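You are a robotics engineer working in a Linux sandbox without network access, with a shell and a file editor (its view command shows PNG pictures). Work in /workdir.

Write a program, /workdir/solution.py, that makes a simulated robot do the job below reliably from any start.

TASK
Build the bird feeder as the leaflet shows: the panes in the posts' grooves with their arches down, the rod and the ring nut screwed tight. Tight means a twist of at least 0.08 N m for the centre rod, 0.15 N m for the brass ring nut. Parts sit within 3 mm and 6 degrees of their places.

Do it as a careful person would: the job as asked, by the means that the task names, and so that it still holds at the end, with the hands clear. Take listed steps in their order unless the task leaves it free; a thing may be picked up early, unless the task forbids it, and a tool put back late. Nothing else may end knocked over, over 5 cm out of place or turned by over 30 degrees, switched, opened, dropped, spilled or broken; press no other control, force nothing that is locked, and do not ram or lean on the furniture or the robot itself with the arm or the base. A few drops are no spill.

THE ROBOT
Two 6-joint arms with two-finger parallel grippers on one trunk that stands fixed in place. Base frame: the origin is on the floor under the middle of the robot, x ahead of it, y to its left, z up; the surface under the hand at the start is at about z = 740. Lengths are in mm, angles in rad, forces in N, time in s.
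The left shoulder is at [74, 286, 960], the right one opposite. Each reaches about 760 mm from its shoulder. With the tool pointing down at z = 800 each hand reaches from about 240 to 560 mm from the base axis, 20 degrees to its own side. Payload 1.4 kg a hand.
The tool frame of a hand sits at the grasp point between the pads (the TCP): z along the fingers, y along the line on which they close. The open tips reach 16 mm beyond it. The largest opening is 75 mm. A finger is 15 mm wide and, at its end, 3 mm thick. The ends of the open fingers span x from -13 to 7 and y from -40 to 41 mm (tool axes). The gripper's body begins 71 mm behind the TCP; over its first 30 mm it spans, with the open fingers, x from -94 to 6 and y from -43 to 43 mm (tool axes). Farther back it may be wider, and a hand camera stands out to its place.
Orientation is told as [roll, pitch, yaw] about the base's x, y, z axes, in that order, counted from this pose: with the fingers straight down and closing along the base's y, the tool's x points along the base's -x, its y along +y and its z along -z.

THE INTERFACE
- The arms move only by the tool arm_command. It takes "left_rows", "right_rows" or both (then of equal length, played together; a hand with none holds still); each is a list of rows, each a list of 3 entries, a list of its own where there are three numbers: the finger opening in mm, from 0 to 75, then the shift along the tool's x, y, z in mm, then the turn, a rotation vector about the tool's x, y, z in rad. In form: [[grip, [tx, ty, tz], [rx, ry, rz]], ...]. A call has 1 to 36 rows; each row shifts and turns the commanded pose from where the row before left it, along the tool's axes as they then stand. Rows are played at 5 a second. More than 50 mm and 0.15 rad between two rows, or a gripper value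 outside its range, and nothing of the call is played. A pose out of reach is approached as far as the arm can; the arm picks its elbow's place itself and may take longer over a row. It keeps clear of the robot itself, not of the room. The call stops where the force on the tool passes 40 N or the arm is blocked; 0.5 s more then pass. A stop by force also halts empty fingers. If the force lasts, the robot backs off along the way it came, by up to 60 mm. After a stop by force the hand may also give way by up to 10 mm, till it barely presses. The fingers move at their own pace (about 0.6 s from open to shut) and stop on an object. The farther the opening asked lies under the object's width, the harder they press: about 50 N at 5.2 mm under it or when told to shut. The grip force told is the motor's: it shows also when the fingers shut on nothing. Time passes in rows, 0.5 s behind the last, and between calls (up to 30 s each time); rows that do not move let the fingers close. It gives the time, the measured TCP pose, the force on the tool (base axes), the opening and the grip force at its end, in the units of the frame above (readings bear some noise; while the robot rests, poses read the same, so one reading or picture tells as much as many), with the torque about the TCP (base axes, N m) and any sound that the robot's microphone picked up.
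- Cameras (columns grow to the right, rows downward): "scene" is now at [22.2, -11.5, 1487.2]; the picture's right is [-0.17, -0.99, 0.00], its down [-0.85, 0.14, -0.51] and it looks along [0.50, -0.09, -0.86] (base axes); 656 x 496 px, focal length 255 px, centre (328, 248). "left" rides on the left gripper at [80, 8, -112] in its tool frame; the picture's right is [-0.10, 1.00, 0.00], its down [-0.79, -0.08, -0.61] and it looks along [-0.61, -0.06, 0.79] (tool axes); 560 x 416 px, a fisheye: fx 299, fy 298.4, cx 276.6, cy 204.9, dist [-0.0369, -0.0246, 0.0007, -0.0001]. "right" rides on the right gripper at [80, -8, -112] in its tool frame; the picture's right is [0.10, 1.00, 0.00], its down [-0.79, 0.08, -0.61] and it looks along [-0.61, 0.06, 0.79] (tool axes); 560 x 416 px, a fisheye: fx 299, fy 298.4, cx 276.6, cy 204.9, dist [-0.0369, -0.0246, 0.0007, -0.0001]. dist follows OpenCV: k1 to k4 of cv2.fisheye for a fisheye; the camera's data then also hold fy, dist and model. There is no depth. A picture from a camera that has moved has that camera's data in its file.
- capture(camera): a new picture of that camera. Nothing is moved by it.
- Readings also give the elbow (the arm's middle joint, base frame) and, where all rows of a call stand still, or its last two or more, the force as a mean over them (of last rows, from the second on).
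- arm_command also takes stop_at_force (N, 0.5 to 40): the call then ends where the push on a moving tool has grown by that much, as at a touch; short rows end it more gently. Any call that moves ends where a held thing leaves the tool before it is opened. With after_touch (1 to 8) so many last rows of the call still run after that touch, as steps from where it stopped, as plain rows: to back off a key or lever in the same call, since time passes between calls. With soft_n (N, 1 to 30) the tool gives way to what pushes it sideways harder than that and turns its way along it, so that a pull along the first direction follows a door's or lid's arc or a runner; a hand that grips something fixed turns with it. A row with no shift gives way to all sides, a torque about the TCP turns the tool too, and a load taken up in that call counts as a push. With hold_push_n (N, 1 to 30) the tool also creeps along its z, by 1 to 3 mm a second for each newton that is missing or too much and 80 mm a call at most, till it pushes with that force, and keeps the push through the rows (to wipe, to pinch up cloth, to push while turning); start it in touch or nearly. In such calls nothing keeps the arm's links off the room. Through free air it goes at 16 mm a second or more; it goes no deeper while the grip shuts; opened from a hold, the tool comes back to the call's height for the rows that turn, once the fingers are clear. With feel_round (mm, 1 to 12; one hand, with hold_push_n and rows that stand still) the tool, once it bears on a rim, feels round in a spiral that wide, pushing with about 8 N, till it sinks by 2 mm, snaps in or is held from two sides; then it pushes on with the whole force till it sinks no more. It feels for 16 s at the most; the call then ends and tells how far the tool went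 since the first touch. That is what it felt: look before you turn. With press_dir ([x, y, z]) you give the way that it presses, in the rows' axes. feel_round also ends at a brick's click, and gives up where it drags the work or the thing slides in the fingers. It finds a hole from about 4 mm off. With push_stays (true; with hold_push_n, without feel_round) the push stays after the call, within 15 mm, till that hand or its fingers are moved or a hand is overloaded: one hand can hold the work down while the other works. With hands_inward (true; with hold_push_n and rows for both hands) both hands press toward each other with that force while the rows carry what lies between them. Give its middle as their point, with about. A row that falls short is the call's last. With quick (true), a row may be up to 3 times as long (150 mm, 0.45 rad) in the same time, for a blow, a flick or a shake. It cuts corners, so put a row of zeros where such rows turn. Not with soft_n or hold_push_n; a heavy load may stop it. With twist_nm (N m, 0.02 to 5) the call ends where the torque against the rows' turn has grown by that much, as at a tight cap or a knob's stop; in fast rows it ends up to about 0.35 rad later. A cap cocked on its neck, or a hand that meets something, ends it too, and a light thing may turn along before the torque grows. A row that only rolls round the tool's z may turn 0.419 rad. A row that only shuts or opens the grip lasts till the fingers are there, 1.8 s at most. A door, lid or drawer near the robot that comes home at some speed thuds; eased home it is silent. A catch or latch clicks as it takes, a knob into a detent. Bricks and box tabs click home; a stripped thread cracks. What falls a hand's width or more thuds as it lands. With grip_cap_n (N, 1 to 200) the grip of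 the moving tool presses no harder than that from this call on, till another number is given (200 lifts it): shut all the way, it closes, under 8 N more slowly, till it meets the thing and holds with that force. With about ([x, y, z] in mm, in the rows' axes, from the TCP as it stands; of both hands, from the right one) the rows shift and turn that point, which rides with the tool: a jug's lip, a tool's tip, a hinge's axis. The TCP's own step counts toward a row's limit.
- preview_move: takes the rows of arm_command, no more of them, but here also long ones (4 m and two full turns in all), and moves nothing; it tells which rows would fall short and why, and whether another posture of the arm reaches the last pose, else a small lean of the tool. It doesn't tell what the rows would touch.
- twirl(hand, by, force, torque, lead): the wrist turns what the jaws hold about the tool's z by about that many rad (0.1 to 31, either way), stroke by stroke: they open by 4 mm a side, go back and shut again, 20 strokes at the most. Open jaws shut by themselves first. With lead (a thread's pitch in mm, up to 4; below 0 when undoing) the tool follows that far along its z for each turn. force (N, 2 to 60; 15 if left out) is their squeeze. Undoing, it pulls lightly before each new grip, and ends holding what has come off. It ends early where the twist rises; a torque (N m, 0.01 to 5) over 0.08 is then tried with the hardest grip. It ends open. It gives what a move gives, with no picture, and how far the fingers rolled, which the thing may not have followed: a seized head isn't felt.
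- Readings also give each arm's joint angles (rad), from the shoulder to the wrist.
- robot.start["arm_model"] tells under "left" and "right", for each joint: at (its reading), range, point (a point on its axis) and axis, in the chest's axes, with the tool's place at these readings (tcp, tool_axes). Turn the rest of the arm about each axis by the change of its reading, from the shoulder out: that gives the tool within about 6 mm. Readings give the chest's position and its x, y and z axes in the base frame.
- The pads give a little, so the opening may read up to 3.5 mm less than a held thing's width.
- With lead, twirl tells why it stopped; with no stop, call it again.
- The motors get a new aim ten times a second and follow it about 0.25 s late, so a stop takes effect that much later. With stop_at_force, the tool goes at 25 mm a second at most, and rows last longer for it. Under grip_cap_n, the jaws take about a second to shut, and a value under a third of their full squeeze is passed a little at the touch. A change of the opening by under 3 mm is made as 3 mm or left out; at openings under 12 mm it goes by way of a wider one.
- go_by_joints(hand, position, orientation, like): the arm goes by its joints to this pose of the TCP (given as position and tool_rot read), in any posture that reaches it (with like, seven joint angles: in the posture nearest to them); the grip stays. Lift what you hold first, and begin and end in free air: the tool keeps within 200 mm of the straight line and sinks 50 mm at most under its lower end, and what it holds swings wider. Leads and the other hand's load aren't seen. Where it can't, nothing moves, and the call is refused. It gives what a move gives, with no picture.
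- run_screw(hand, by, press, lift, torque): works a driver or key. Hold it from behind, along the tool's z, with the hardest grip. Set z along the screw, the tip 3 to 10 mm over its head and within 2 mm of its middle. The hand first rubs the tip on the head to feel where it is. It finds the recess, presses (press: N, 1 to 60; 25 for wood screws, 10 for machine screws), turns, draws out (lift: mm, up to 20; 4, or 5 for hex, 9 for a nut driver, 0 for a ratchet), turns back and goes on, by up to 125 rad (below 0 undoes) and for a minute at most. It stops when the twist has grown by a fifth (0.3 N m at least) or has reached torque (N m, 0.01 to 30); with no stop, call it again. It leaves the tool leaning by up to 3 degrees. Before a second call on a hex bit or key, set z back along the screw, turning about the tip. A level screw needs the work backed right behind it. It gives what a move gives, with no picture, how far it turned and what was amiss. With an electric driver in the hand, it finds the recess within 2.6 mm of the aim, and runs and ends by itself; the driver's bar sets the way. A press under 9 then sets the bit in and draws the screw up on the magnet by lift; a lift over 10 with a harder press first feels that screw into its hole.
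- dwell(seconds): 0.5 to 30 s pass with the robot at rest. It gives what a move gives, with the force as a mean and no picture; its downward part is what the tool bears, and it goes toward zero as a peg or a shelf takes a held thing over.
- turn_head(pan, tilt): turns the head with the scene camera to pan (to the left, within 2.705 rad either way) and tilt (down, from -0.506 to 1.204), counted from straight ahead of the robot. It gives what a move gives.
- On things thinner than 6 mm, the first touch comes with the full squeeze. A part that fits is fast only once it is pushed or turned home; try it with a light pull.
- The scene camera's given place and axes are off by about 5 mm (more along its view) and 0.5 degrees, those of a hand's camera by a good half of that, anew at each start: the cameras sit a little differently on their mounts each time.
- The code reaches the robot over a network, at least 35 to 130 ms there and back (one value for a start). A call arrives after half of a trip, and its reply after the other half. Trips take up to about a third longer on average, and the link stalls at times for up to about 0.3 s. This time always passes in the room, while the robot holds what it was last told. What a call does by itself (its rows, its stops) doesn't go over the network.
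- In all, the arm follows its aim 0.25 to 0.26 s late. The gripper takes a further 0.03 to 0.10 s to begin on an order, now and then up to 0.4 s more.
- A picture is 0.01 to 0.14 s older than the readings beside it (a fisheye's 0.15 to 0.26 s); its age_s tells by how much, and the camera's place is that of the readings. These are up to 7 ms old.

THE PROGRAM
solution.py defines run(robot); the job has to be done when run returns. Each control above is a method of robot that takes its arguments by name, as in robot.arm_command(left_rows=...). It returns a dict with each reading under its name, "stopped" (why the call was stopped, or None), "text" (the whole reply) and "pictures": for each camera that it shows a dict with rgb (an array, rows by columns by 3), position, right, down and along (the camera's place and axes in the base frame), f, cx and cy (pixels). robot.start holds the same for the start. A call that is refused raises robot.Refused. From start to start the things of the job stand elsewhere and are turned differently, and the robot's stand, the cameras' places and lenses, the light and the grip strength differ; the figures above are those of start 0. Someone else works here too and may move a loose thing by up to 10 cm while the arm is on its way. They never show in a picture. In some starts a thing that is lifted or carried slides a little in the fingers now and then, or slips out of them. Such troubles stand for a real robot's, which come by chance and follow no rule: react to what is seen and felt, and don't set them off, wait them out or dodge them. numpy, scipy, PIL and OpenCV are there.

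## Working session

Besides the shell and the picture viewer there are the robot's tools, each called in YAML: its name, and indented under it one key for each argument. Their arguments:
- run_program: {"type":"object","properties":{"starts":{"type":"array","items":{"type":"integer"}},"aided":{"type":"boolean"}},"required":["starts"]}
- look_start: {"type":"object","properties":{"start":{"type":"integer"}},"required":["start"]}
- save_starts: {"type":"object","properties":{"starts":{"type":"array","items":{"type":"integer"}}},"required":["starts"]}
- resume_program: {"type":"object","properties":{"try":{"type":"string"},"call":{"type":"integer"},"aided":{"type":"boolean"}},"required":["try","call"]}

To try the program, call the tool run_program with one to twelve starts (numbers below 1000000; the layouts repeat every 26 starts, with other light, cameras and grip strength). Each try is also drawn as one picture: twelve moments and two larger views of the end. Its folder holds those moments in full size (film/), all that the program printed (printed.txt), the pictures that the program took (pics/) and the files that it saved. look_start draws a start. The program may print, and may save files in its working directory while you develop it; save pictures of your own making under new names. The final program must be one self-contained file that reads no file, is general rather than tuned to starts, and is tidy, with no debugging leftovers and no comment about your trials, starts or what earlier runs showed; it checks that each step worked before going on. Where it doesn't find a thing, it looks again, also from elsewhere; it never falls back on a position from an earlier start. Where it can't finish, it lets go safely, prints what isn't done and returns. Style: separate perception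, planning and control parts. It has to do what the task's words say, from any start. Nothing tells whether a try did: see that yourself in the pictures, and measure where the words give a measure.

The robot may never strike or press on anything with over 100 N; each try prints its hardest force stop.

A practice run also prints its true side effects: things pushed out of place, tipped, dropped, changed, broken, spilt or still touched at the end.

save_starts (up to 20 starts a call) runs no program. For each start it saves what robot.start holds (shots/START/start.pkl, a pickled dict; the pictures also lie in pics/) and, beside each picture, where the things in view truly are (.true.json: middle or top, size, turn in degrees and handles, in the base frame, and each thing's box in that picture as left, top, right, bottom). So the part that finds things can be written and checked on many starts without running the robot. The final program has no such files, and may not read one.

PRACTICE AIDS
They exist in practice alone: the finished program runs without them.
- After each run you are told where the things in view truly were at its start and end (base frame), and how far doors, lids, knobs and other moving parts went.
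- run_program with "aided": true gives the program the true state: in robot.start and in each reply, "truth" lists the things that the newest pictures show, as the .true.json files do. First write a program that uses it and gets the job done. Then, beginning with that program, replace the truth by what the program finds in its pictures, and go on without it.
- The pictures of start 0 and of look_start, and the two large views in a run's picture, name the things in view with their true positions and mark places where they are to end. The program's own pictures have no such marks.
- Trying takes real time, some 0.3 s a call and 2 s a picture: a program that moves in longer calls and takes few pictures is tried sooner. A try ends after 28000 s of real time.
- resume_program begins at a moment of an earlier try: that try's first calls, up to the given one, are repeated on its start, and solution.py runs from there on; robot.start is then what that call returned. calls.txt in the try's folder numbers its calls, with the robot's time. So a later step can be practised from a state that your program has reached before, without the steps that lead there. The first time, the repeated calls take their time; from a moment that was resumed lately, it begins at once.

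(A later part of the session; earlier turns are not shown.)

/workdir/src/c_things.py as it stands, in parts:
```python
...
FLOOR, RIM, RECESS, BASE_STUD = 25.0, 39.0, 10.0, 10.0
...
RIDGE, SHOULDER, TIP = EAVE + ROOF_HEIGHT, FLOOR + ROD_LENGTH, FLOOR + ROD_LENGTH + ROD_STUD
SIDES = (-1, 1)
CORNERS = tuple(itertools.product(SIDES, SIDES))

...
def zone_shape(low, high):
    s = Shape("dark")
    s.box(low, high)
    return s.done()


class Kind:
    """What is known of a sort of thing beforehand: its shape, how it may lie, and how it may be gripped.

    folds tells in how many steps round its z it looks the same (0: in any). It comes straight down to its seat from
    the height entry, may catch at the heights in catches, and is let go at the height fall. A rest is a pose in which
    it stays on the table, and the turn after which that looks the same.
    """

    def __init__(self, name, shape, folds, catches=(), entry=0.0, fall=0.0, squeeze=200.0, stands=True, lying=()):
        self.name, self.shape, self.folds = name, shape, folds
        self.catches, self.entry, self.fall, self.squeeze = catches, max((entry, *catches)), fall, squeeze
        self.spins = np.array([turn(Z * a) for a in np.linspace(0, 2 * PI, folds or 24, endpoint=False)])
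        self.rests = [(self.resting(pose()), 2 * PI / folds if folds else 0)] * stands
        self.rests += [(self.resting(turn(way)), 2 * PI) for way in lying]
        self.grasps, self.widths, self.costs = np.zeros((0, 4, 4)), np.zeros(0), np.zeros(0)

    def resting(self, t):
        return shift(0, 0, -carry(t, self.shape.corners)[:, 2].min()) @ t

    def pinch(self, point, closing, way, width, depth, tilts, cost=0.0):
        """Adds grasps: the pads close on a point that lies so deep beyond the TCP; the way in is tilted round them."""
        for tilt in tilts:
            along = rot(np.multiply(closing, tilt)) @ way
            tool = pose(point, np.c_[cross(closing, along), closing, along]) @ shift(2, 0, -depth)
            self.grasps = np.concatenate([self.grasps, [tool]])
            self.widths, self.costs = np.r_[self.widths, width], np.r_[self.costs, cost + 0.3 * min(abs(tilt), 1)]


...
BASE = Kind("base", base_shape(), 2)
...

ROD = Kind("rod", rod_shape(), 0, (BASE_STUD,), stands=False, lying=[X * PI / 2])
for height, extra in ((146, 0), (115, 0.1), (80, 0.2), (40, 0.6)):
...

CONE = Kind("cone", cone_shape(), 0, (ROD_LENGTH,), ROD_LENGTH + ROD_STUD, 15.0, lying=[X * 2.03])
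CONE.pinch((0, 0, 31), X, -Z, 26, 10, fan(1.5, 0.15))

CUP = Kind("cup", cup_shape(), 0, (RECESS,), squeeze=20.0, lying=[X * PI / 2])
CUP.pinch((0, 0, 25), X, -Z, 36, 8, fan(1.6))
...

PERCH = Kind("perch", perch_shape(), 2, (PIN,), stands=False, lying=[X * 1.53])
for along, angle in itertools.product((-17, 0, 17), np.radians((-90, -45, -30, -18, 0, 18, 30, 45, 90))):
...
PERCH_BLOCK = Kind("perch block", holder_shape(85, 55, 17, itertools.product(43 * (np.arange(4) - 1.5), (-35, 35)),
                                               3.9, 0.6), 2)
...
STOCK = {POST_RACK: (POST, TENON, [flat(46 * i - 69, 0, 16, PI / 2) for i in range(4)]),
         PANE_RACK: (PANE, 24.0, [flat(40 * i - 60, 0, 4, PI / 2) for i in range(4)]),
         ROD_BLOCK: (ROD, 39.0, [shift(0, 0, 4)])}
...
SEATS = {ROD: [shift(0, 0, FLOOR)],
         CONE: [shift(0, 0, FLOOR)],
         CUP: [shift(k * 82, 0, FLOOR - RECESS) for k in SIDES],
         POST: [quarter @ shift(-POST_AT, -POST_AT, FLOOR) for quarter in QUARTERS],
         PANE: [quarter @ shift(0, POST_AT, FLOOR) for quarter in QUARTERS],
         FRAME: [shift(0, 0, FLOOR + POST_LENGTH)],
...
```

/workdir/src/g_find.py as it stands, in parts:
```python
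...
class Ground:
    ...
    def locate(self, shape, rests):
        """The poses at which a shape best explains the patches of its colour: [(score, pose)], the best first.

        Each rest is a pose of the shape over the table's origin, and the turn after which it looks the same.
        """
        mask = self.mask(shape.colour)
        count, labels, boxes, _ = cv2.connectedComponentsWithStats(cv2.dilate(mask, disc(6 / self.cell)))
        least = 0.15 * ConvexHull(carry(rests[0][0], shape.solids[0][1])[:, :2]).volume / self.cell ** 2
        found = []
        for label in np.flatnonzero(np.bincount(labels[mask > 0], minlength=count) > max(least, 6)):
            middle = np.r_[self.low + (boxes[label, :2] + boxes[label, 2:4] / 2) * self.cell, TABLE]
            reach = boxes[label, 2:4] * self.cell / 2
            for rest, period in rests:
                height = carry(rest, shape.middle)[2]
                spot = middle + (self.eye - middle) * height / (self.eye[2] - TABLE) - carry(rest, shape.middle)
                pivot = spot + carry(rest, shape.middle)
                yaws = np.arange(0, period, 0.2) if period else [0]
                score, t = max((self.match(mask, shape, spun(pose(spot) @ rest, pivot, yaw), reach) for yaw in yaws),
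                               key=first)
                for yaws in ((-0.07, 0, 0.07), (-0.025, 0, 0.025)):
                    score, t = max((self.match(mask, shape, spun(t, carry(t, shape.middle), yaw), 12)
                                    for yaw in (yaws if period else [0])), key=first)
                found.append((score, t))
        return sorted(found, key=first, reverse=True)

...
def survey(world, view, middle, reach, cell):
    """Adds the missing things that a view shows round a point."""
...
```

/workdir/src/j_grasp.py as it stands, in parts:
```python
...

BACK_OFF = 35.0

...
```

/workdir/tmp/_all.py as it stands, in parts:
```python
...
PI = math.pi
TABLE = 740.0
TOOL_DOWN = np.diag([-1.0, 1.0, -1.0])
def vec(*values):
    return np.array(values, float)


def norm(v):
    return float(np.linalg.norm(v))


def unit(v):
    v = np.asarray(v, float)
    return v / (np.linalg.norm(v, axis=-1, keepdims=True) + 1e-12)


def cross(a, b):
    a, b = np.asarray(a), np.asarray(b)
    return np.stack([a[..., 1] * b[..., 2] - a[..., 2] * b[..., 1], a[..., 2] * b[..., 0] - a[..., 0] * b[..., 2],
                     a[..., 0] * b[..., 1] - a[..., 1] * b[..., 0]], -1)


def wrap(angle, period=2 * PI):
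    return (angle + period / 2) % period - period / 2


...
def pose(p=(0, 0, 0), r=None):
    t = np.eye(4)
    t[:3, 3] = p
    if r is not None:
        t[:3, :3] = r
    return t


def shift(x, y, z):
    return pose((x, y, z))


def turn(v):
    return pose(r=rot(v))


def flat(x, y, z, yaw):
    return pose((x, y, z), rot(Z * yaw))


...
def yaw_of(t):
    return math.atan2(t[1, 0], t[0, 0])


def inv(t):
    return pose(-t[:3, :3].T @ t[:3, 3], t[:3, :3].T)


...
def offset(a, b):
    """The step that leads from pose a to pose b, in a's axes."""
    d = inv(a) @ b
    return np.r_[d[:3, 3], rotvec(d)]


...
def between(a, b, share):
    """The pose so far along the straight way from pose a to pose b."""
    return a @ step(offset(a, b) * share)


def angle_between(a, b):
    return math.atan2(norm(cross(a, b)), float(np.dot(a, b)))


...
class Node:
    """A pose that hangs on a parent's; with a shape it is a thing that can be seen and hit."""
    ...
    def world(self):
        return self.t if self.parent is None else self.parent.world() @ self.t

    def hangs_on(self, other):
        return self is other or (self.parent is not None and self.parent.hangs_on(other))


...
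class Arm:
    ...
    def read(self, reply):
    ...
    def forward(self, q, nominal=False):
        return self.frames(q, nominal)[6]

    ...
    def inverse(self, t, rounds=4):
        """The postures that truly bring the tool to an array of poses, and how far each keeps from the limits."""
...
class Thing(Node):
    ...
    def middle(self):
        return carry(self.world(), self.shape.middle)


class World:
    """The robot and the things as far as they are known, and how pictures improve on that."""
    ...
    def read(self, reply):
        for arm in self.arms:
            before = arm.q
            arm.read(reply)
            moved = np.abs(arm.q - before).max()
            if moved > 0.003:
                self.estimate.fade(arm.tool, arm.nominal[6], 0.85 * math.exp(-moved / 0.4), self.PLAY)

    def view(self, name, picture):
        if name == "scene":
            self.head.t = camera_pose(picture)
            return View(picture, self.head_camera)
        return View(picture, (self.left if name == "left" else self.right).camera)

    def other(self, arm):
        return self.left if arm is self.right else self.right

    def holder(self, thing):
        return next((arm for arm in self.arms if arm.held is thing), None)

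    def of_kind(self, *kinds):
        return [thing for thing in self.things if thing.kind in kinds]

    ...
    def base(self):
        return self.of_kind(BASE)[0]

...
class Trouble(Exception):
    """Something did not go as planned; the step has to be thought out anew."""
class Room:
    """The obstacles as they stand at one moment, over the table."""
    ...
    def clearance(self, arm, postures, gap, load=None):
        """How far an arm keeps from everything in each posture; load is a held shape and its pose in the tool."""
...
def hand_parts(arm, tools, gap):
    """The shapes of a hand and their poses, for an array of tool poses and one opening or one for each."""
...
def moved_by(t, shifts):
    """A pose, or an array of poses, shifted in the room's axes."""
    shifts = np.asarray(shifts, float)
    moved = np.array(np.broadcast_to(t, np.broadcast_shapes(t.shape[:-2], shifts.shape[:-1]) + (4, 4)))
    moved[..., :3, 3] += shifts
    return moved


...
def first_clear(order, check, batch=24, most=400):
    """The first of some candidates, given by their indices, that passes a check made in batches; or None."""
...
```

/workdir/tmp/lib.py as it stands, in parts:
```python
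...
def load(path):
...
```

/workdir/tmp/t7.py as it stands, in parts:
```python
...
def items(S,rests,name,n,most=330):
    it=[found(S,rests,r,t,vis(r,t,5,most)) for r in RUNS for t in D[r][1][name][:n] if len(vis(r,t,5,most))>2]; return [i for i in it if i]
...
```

```bash
cd /workdir && python3 - <<'E'
p='src/c_things.py'; s=open(p).read()
s=s.replace("squeeze=200.0, stands=True, lying=()):","squeeze=200.0, rests=(UPRIGHT,)):")
s=s.replace('''        self.rests = [(self.resting(pose()), 2 * PI / folds if folds else 0)] * stands
        self.rests += [(self.resting(turn(way)), 2 * PI) for way in lying]
''','''        self.rests = [(self.resting(turn(X * tip)), 2 * PI if tip else folds and 2 * PI / folds) for tip in rests]
''')
s=s.replace("it stays on the table, and the turn after which that looks the same.","it stays on the table, and the turn after which that looks the same; the first is the usual one.")
s=s.replace("SIDES = (-1, 1)\n","UPRIGHT, LYING = 0.0, PI / 2\nSIDES = (-1, 1)\n")
s=s.replace("stands=False, lying=[X * PI / 2]","rests=[LYING]").replace("stands=False, lying=[X * 1.53]","rests=[LYING - 0.04]")
s=s.replace("lying=[X * 2.03]","rests=[UPRIGHT, 2.03]").replace("squeeze=20.0, lying=[X * PI / 2]","squeeze=20.0, rests=[UPRIGHT, LYING]").replace("lying=[X * PI / 2]","rests=[LYING, UPRIGHT]")
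open(p,'w').write(s)
p='src/g_find.py'; s=open(p).read()
s=s.replace("found.append((score, t))","found.append((score * (1 if rest is rests[0][0] else 0.85), t))")
open(p,'w').write(s)
p='src/j_grasp.py'; s=open(p).read()
a=s.index('BACK_OFF = 35.0')
s=s[:a]+'''BACK_OFF, TAKE_GAP, LEAVE_GAP, LIFT = 35.0, 12.0, 8.0, 12.0


class Hold:
    """A way to hold a thing: the arm, the tool's pose in the thing's frame, and the width between the pads."""

    def __init__(self, arm, grasp, width):
        self.arm, self.grasp, self.width = arm, grasp, width


def strain(room):
    """The cost of a posture that keeps so far from the limits."""
    return np.where(room > 0.03, 0.06 / np.maximum(room, 0.03), np.inf)


def tightness(clearance):
    return np.where(clearance > 0, 1 / (1 + np.maximum(clearance, 0) / 2), np.inf)


def still_room(world, without=()):
    """The obstacles that stay when the arms are out of the way."""
    nodes = [thing for thing in world.things if thing not in without and not world.holder(thing)]
    return Room(nodes + world.zones + [world.plate])


def grasp_costs(arm, room, kind, t, grasps, gaps, rise):
    """The cost of each grasp for taking or leaving a thing at pose t, from where it is lifted by rise.

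    The hand has to come in along its z with the given gap, clear of the thing and of all else.
    """
    tools, gaps = (t @ grasps).reshape(-1, 4, 4), np.broadcast_to(gaps, grasps.shape[:-2]).ravel()
    stages = [tools, tools @ shift(0, 0, -BACK_OFF), moved_by(tools, rise * Z)]
    stages += [moved_by(tools, height * Z) for height in np.arange(35, rise - 10, 35)]
    postures, margins = arm.inverse(stages, 1)
    costs = strain(margins.min(0))
    with_thing = Room(room.nodes + [Node(t, None, kind.shape)])
    for i, stage in enumerate(postures):
        rows = np.flatnonzero(np.isfinite(costs))
        if len(rows):
            cost = tightness((with_thing if i < 2 else room).clearance(arm, stage[rows], gaps[rows]))
            costs[rows] += cost if i == 0 else 0.3 * cost
    return costs.reshape(grasps.shape[:-2])


def all_grasps(kind):
    """A kind's grasps in each of its spins."""
    return kind.spins[:, None] @ kind.grasps


def take_costs(world, arm, thing, without=()):
    kind = thing.kind
    return grasp_costs(arm, still_room(world, (thing, *without)), kind, thing.world(), all_grasps(kind),
                       kind.widths + TAKE_GAP, thing.depth + LIFT) + kind.costs


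def seat_costs(world, arm, thing, seat, grasps, widths):
    kind = thing.kind
    t = world.base.world() @ seat @ shift(0, 0, kind.fall)
    return grasp_costs(arm, still_room(world, [thing]), kind, t, grasps, widths + LEAVE_GAP, kind.entry - kind.fall + LIFT)


def cheapest(costs):
    return np.unravel_index(np.argmin(costs), np.shape(costs))


def plan_seating(world, arm, seats):
    """The cheapest of some seats for what an arm holds, turned as the thing is to sit: (cost, seat, its pose)."""
    thing = arm.held
    grasps = thing.kind.spins @ inv(thing.t)
    costs = [seat_costs(world, arm, thing, seat, grasps, arm.gap) for seat in seats]
    i, spin = cheapest(costs)
    return costs[i][spin], seats[i], seats[i] @ thing.kind.spins[spin]


def seating_options(world, arm, thing, seats):
    """The cost of each of a kind's grasps for putting a thing in the best of some seats."""
    kind = thing.kind
    return np.min([seat_costs(world, arm, thing, seat, all_grasps(kind), kind.widths) for seat in seats], (0, 1))


def arm_nodes(arm, q, gap):
    """An arm's parts as they would stand in some posture."""
    frames = arm.frames(q[None])
    parts = hand_parts(arm, frames[6], gap) + [(arm.joints[i].shape, frames[i]) for i in (1, 2, 3)]
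    return [Node(poses[0], None, shape) for shape, poses in parts]


def hands_apart(hold, taker, grasps, widths):
    """How far a second hand keeps from one that holds a thing, while the one comes in and the other leaves."""
    tools = np.array([hold.grasp, hold.grasp @ shift(0, 0, -BACK_OFF / 2)])
    parts = hand_parts(hold.arm, tools, [hold.width, hold.width + LEAVE_GAP])
    giver = Room([Node(t, None, shape) for shape, poses in parts for t in poses])
    return np.min([giver.gaps(shape, poses) for back in (0, BACK_OFF / 2)
                   for shape, poses in hand_parts(taker, grasps @ shift(0, 0, -back), widths + TAKE_GAP)], 0)


def plan_hand_over(world, thing, hold, wishes, rng):
    """Where and how the other hand takes a thing over; wishes are the costs of the kind's grasps for it.

    Gives (cost, the giver's posture, the taker's hold), or None.
    """
    kind, giver, taker = thing.kind, hold.arm, world.other(hold.arm)
    spin, index = np.nonzero(np.broadcast_to(np.isfinite(wishes), all_grasps(kind).shape[:2]))
    if not len(index):
        return None
    grasps, widths = all_grasps(kind)[spin, index], kind.widths[index]
    costs = wishes[index] + kind.costs[index] + tightness(hands_apart(hold, taker, grasps, widths) - 2)
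    costs += 1 + grasps[:, :3, 2] @ hold.grasp[:3, 2]
    best = np.argsort(costs)[:min(40, np.isfinite(costs).sum())]
    if not len(best):
        return None
    grasps, widths, costs = grasps[best], widths[best], costs[best]

    count = 500
    tools = np.tile(pose(), (count, 1, 1))
    tools[:, :3, 3] = rng.uniform((280, -220, 850), (580, 220, 1080), (count, 3))
    angles = rng.uniform((-2.0, 0.0, -2.0), (0.3, 1.7, 2.0), (count, 3)) * (giver.side, -1, 1)
    tools[:, :3, :3] = Rotation.from_euler("ZYZ", angles).as_matrix() @ TOOL_DOWN
    giving, margins = giver.inverse([tools, tools @ shift(0, 0, -BACK_OFF)], 1)
    away = np.linalg.norm(tools[:, :2, 3] - world.base.world()[:2, 3], axis=1)
    own = strain(margins.min(0)) + np.clip((190 - away) / 100, 0, 1) + (tools[:, 2, 3] - 850) / 400
    room = still_room(world, [thing])
    rows = np.flatnonzero(np.isfinite(own))
    rows = rows[room.clearance(giver, giving[0, rows], hold.width, (kind.shape, inv(hold.grasp))) > 20]
    taken = (tools[rows] @ inv(hold.grasp))[:, None] @ grasps
    taking, margins = taker.inverse([taken, taken @ shift(0, 0, -BACK_OFF)], 1)
    total = own[rows, None] + costs + strain(margins.min(0))
    for i, j in zip(*np.unravel_index(np.argsort(total, None)[:min(60, np.isfinite(total).sum())], total.shape)):
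        limbs = Room(arm_nodes(giver, giving[0, rows[i]], hold.width)[4:] + room.nodes)
        if limbs.clearance(taker, taking[:, i, j], widths[j] + TAKE_GAP).min() > 20:
            return total[i, j], giving[0, rows[i]], Hold(taker, grasps[j], widths[j])
    return None


def plan_take(world, thing, seats, rng):
    """How to take a thing: so that it can go straight to a seat, else by a hand-over, else anyhow. None if not at all."""
    kind = thing.kind
    takes = np.array([take_costs(world, arm, thing) for arm in world.arms])

    def hold(choice):
        return Hold(world.arms[choice[0]], all_grasps(kind)[choice[1:]], kind.widths[choice[2]])

    if not np.isfinite(takes).any():
        return None
    if seats:
        wishes = np.array([seating_options(world, arm, thing, seats) for arm in world.arms])
        direct = takes + wishes[:, None]
        if direct.min() < 4.5:
            return hold(cheapest(direct))
        choices = [(direct.min(), cheapest(direct))]
        varied = takes + rng.uniform(0, 0.5, takes.shape) + np.where(np.isfinite(wishes[::-1].min(1)), 0, 9)[:, None, None]
        for choice in zip(*np.unravel_index(np.argsort(varied, None)[:min(6, np.isfinite(takes).sum())], takes.shape)):
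            over = plan_hand_over(world, thing, hold(choice), wishes[1 - choice[0]], rng)
            if over:
                choices.append((takes[choice] + over[0], choice))
        if np.isfinite(min(choices, key=first)[0]):
            return hold(min(choices, key=first)[1])
    return hold(cheapest(takes))


def plan_pairing(world, things, seats):
    """The seat for the first of some like things, chosen so that all of them can be put in with the least trouble."""
    kind = things[0].kind
    takes = np.array([[take_costs(world, arm, thing, things[:i]).min(0) for arm in world.arms]
                      for i, thing in enumerate(things)])
    puts = np.array([[seating_options(world, arm, things[0], [seat]) for arm in world.arms] for seat in seats])
    direct = (takes[:, None] + puts).min((2, 3))
    handed = 4 + (takes.min(2)[:, None] + (puts + kind.costs).min(2)[:, ::-1]).min(2)
    costs = np.minimum(np.minimum(direct, handed), 15)
    order = min(itertools.permutations(range(len(seats)), len(things)), key=lambda way: costs[range(len(way)), way].sum())
    return seats[order[0]]


def plan_spot(world, arm, keep_off, rng, near=None):
    """A free place on the table, in easy reach, where an arm can put down what it holds; keep_off is a Room."""
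    thing, count = arm.held, 1500
    spots = rng.uniform((215, world.sides[0] + 60, -PI), (560, world.sides[1] - 60, PI), (count, 3))
    rests = [rest @ spin for rest, _ in thing.kind.rests for spin in thing.kind.spins]
    rest = min(rests, key=lambda t: (t @ inv(thing.t))[2, 2].round(1))
    poses = np.array([flat(x, y, TABLE, yaw) for x, y, yaw in spots]) @ rest
    postures, margins = arm.inverse(poses @ inv(thing.t), 1)
    near = thing.middle() if near is None else near
    costs = strain(margins) + np.linalg.norm(poses[:, :2, 3] - near[:2], axis=1) / 300
    costs += np.maximum(np.linalg.norm(poses[:, :2, 3] - arm.foot[:2], axis=1) - 380, 0) / 100
    room = still_room(world, [thing])

    def check(chosen):
        free = np.minimum(room.gaps(thing.shape, poses[chosen]), keep_off.gaps(thing.shape, poses[chosen])) > 22
        for i in np.flatnonzero(free):
            free[i] = grasp_costs(arm, room, thing.kind, poses[chosen[i]], inv(thing.t)[None], arm.gap + 16, 40)[0] < 3
            if free[i]:
                break
        return free

    best = first_clear(np.argsort(costs)[:np.isfinite(costs).sum()], check)
    if best is None:
        raise Trouble("no free place for the " + thing.name)
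    return poses[best]
'''
open(p,'w').write(s)
E
cat > src/k_site.py <<'E'


# ======================================================================================================================
# Planning: the place to build at
# ======================================================================================================================

SITE_X = 320.0


def fixed_room(world):
    holders = world.of_kind(PERCH_BLOCK, *STOCK)
    return Room([thing for thing in world.things if any(map(thing.hangs_on, holders))] + world.zones + [world.plate])


def plan_site(world):
    """Where both arms reach all of the feeder: square to the robot, and as near to its middle as the holders allow."""
    yaw = round(yaw_of(world.base.t) / (PI / 2)) * PI / 2
    sites = np.array([flat(SITE_X, y, TABLE, yaw) for y in range(0, 250, 5)])
    return sites[np.argmax(fixed_room(world).gaps(BASE.shape, sites) > 11)]


def sliding(a, b):
    """The poses that the base goes through from a to b."""
    way = offset(a, b)
    return np.array([between(a, b, share) for share in np.linspace(0, 1, int(norm(way[:3]) / 10 + abs(way[5]) * 15) + 2)])


def plan_slide(world, site):
    """The poses that the base goes through to a site, past the holders."""
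    start, room, ways = world.base.t, fixed_room(world), []
    least = min(8, room.gaps(BASE.shape, start[None])[0] - 2)
    for share, aside, turned in itertools.product((0.0, 0.3, 0.6), (0, 15, 35, 60), (0.3, 1.0)):
        yaw = yaw_of(start) + turned * wrap(yaw_of(site) - yaw_of(start))
        x, y = between(start, site, share)[:2, 3]
        via = flat(x, max(y, site[1, 3]) + aside if aside else y, TABLE, yaw)
        ways.append(np.vstack([sliding(start, via), sliding(via, site)[1:]]))
    for way in [sliding(start, site)] + sorted(ways, key=len):
        if room.gaps(BASE.shape, way).min() > least:
            return way
    raise Trouble("no way for the base past the holders")


def swept_room(way):
    """The space that the base needs on its way and at its end."""
    around = zone_shape((-145, -115, 0), (145, 115, RIM))
    return Room([Node(t, None, BASE.shape) for t in way[::3]] + [Node(way[-1], None, around)])


def in_the_way(world, way):
    room, fixed = swept_room(way), fixed_room(world).nodes
    loose = [thing for thing in world.things if not thing.hangs_on(world.base) and thing not in fixed]
    return [thing for thing in loose if room.gaps(thing.shape, thing.world()[None])[0] < 12]


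def plan_drag(world, way):
    """The hold on the base's rim that takes it farthest along a way, and through how many of its poses."""
    room, best = still_room(world, [world.base]), []
    grasps = all_grasps(BASE).reshape(-1, 4, 4)
    widths, along = np.tile(BASE.widths, 2), unit(way[-1, :3, 3] - way[0, :3, 3])
    lever = np.abs(cross((way[0] @ grasps)[:, :3, 3] - way[0, :3, 3], along)[:, 2])
    for arm in world.arms:
        costs = np.array([grasp_costs(arm, room, BASE, t, grasps, widths + TAKE_GAP, 0) for t in way[::2]])
        costs = np.maximum.accumulate(costs, 0)
        total = costs + np.tile(BASE.costs, 2) + lever / 60 + 6 * np.linspace(1, 0, len(costs))[:, None]
        if len(costs) > 1:
            total[0] = np.inf
        reached, i = cheapest(total)
        count = len(way) if reached == len(costs) - 1 else 2 * reached + 1
        best.append((total[reached, i], Hold(arm, grasps[i], widths[i]), count))
    if not np.isfinite(min(best, key=first)[0]):
        raise Trouble("no hold on the base")
    return min(best, key=first)[1:]
E
cat > tmp/s2.py <<'E'
from lib import *
rng=np.random.default_rng(0)
for s in (0,1,8):
    L=load(f'008_start{s}'); W=World(L[0][2])
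    for n,kw,r,tag in L[1:]:
        if 'left_position' in r: W.read(r)
        if n=='capture' and tag=='scene':
            v=W.view('scene',r['pictures']['scene']); survey(W,v,vec(500,0,740),1000,2.5); break
    t0=time.time(); site=plan_site(W); way=plan_slide(W,site); print(s,'site',site[:3,3],round(yaw_of(site),2),len(way),[t.name for t in in_the_way(W,way)],round(time.time()-t0,1))
    for t in in_the_way(W,way): t.t=moved_by(t.t,(0,0,0)); 
    rem=in_the_way(W,way)
    for t in rem: W.things.remove(t)
    t0=time.time(); h,n=plan_drag(W,way); print(' drag',h.arm.name,h.grasp[:3,3],n,round(time.time()-t0,1))
    W.base.t=site
    for kind,seats in SEATS.items():
        seats=list(seats)
        things=sorted(W.of_kind(kind),key=lambda t:t.middle()[0])
        while things:
            t0=time.time(); seat=plan_pairing(W,things,seats) if len(seats)>1 else seats[0]; t1=time.time(); th=things.pop(0)
            h=plan_take(W,th,[seat],rng); t2=time.time(); txt='NO TAKE'
            if h:
                old=th.t,th.parent; th.t,th.parent=inv(h.grasp),h.arm.tool; h.arm.held=th; h.arm.gap=h.width
                c=plan_seating(W,h.arm,[seat])[0]; txt=f'{h.arm.name} tilt {angle_between((old[1].world() if old[1] else pose())[:3,:3]@old[0][:3,:3]@h.grasp[:3,2],-Z):.2f} seat cost {c:.1f}'
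                if not np.isfinite(c):
                    o=plan_hand_over(W,th,h,seating_options(W,W.other(h.arm),th,[seat]),rng); txt+=f' over {o[0]:.1f} at {h.arm.forward(o[1])[:3,3].round()}' if o else ' NO OVER'
                h.arm.held=None
            print(f'  {kind.name} seat {seat[:2,3].round()} {txt}  t {t1-t0:.1f} {t2-t1:.1f} {time.time()-t2:.1f}')
            th.t,th.parent=seat,W.base; seats=[x for x in seats if x is not seat]
E
cd tmp && python3 s2.py
```

```text
0 site [320.  35. 740.] 1.57 24 ['frame', 'perch', 'cup'] 0.1
 drag left [ 2. 83. 44.] 24 0.4
  rod seat [0. 0.] right tilt 0.80 seat cost 0.6  t 0.0 0.4 0.0
  cone seat [0. 0.] right tilt 0.75 seat cost 0.9  t 0.0 0.1 0.0
  cup seat [82.  0.] left tilt 1.00 seat cost 0.9  t 0.2 0.1 0.0
  post seat [-45.  45.] right tilt 0.40 seat cost 1.4  t 0.2 0.1 0.0
  post seat [45. 45.] right tilt 0.20 seat cost 0.9  t 0.1 0.1 0.0
  post seat [ 45. -45.] right tilt 0.20 seat cost 1.0  t 0.1 0.1 0.0
  post seat [-45. -45.] right tilt 0.20 seat cost 0.9  t 0.0 0.0 0.0
  pane seat [ 0. 45.] right tilt 0.60 seat cost 0.8  t 0.2 0.1 0.0
  pane seat [45. -0.] right tilt 0.60 seat cost 0.9  t 0.2 0.1 0.0
  pane seat [-45.   0.] right tilt 0.75 seat cost 1.1  t 0.1 0.1 0.0
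  pane seat [ -0. -45.] right tilt 0.75 seat cost 1.1  t 0.0 0.0 0.0
  perch seat [113.  -0.] right tilt 0.20 seat cost inf over 2.3 at [285. 197. 954.]  t 0.4 0.5 0.1
  perch seat [ 0. 83.] NO TAKE  t 0.3 0.0 0.0
  perch seat [-113.    0.] NO TAKE  t 0.2 0.0 0.0
  roof seat [0. 0.] left tilt 0.40 seat cost 0.9  t 0.0 0.0 0.0
  washer seat [0. 0.] left tilt 0.70 seat cost 0.6  t 0.0 0.1 0.0
  nut seat [0. 0.] left tilt 0.83 seat cost inf over 2.8 at [508.  54. 933.]  t 0.0 0.1 0.1
1 site [320. 105. 740.] 0.0 14 ['perch'] 0.0
 drag left [-57. -83.  44.] 14 0.2
  rod seat [0. 0.] right tilt 0.80 seat cost 0.6  t 0.0 0.4 0.0
  cone seat [0. 0.] right tilt 0.75 seat cost inf NO OVER  t 0.0 0.4 0.1
  cup seat [82.  0.] left tilt 0.00 seat cost 0.6  t 0.2 0.1 0.0
  cup seat [-82.   0.] left tilt 1.00 seat cost inf NO OVER  t 0.0 0.1 0.1
  post seat [-45.  45.] right tilt 0.00 seat cost 1.2  t 0.2 0.1 0.0
  post seat [ 45. -45.] right tilt 0.20 seat cost 0.9  t 0.2 0.1 0.0
  post seat [-45. -45.] right tilt 0.40 seat cost 1.1  t 0.1 0.1 0.0
  post seat [45. 45.] right tilt 1.20 seat cost inf over 2.9 at [456. -13. 976.]  t 0.0 0.2 0.1
  pane seat [-45.   0.] right tilt 0.60 seat cost 0.8  t 0.3 0.1 0.0
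  pane seat [ -0. -45.] right tilt 0.75 seat cost 1.1  t 0.2 0.1 0.0
  pane seat [45. -0.] right tilt 0.75 seat cost 1.1  t 0.1 0.1 0.0
  pane seat [ 0. 45.] right tilt 0.45 seat cost 1.3  t 0.0 0.1 0.0
  frame seat [0. 0.] left tilt 0.45 seat cost 0.9  t 0.0 0.1 0.0
  perch seat [ 0. 83.] right tilt 0.04 seat cost inf over 2.7 at [ 469.  -22. 1047.]  t 0.5 0.4 0.1
  perch seat [-113.    0.] NO TAKE  t 0.4 0.0 0.0
  perch seat [ -0. -83.] NO TAKE  t 0.2 0.0 0.0
  roof seat [0. 0.] left tilt 0.60 seat cost 0.8  t 0.0 0.0 0.0
  washer seat [0. 0.] left tilt 0.10 seat cost 0.7  t 0.0 0.1 0.0
  nut seat [0. 0.] left tilt 0.77 seat cost 0.9  t 0.0 0.0 0.0
8 site [320.   0. 740.] 0.0 17 ['frame'] 0.0
 drag left [-57.  83.  44.] 17 0.3
  rod seat [0. 0.] right tilt 0.80 seat cost 0.6  t 0.0 0.3 0.0
  cone seat [0. 0.] right tilt 0.75 seat cost 0.9  t 0.0 0.1 0.0
  cup seat [-82.   0.] left tilt 0.20 seat cost 0.8  t 0.2 0.1 0.0
  cup seat [82.  0.] left tilt 0.40 seat cost 0.6  t 0.0 0.1 0.0
  post seat [-45. -45.] right tilt 0.40 seat cost 2.0  t 0.2 0.1 0.0
  post seat [-45.  45.] right tilt 0.00 seat cost 0.9  t 0.1 0.1 0.0
  post seat [ 45. -45.] right tilt 0.20 seat cost 0.9  t 0.1 0.0 0.0
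  post seat [45. 45.] right tilt 0.20 seat cost 0.9  t 0.0 0.0 0.0
  pane seat [ 0. 45.] right tilt 0.60 seat cost 0.8  t 0.2 0.1 0.0
  pane seat [-45.   0.] right tilt 0.60 seat cost 0.8  t 0.2 0.1 0.0
  pane seat [ -0. -45.] right tilt 0.90 seat cost 1.0  t 0.1 0.1 0.0
  pane seat [45. -0.] right tilt 0.90 seat cost 0.9  t 0.0 0.0 0.0
  perch seat [ 0. 83.] right tilt 0.04 seat cost inf over 2.1 at [ 543.   74. 1063.]  t 0.5 0.5 0.1
  perch seat [-113.    0.] right tilt 0.04 seat cost inf over 3.2 at [404. 187. 882.]  t 0.4 0.2 0.1
  perch seat [ -0. -83.] right tilt 0.31 seat cost 0.6  t 0.3 0.2 0.0
  perch seat [113.  -0.] NO TAKE  t 0.0 0.0 0.0
  roof seat [0. 0.] left tilt 0.60 seat cost 0.7  t 0.0 0.0 0.0
  washer seat [0. 0.] NO TAKE  t 0.0 0.0 0.0
  nut seat [0. 0.] left tilt 0.20 seat cost 1.3  t 0.0 0.1 0.0
```

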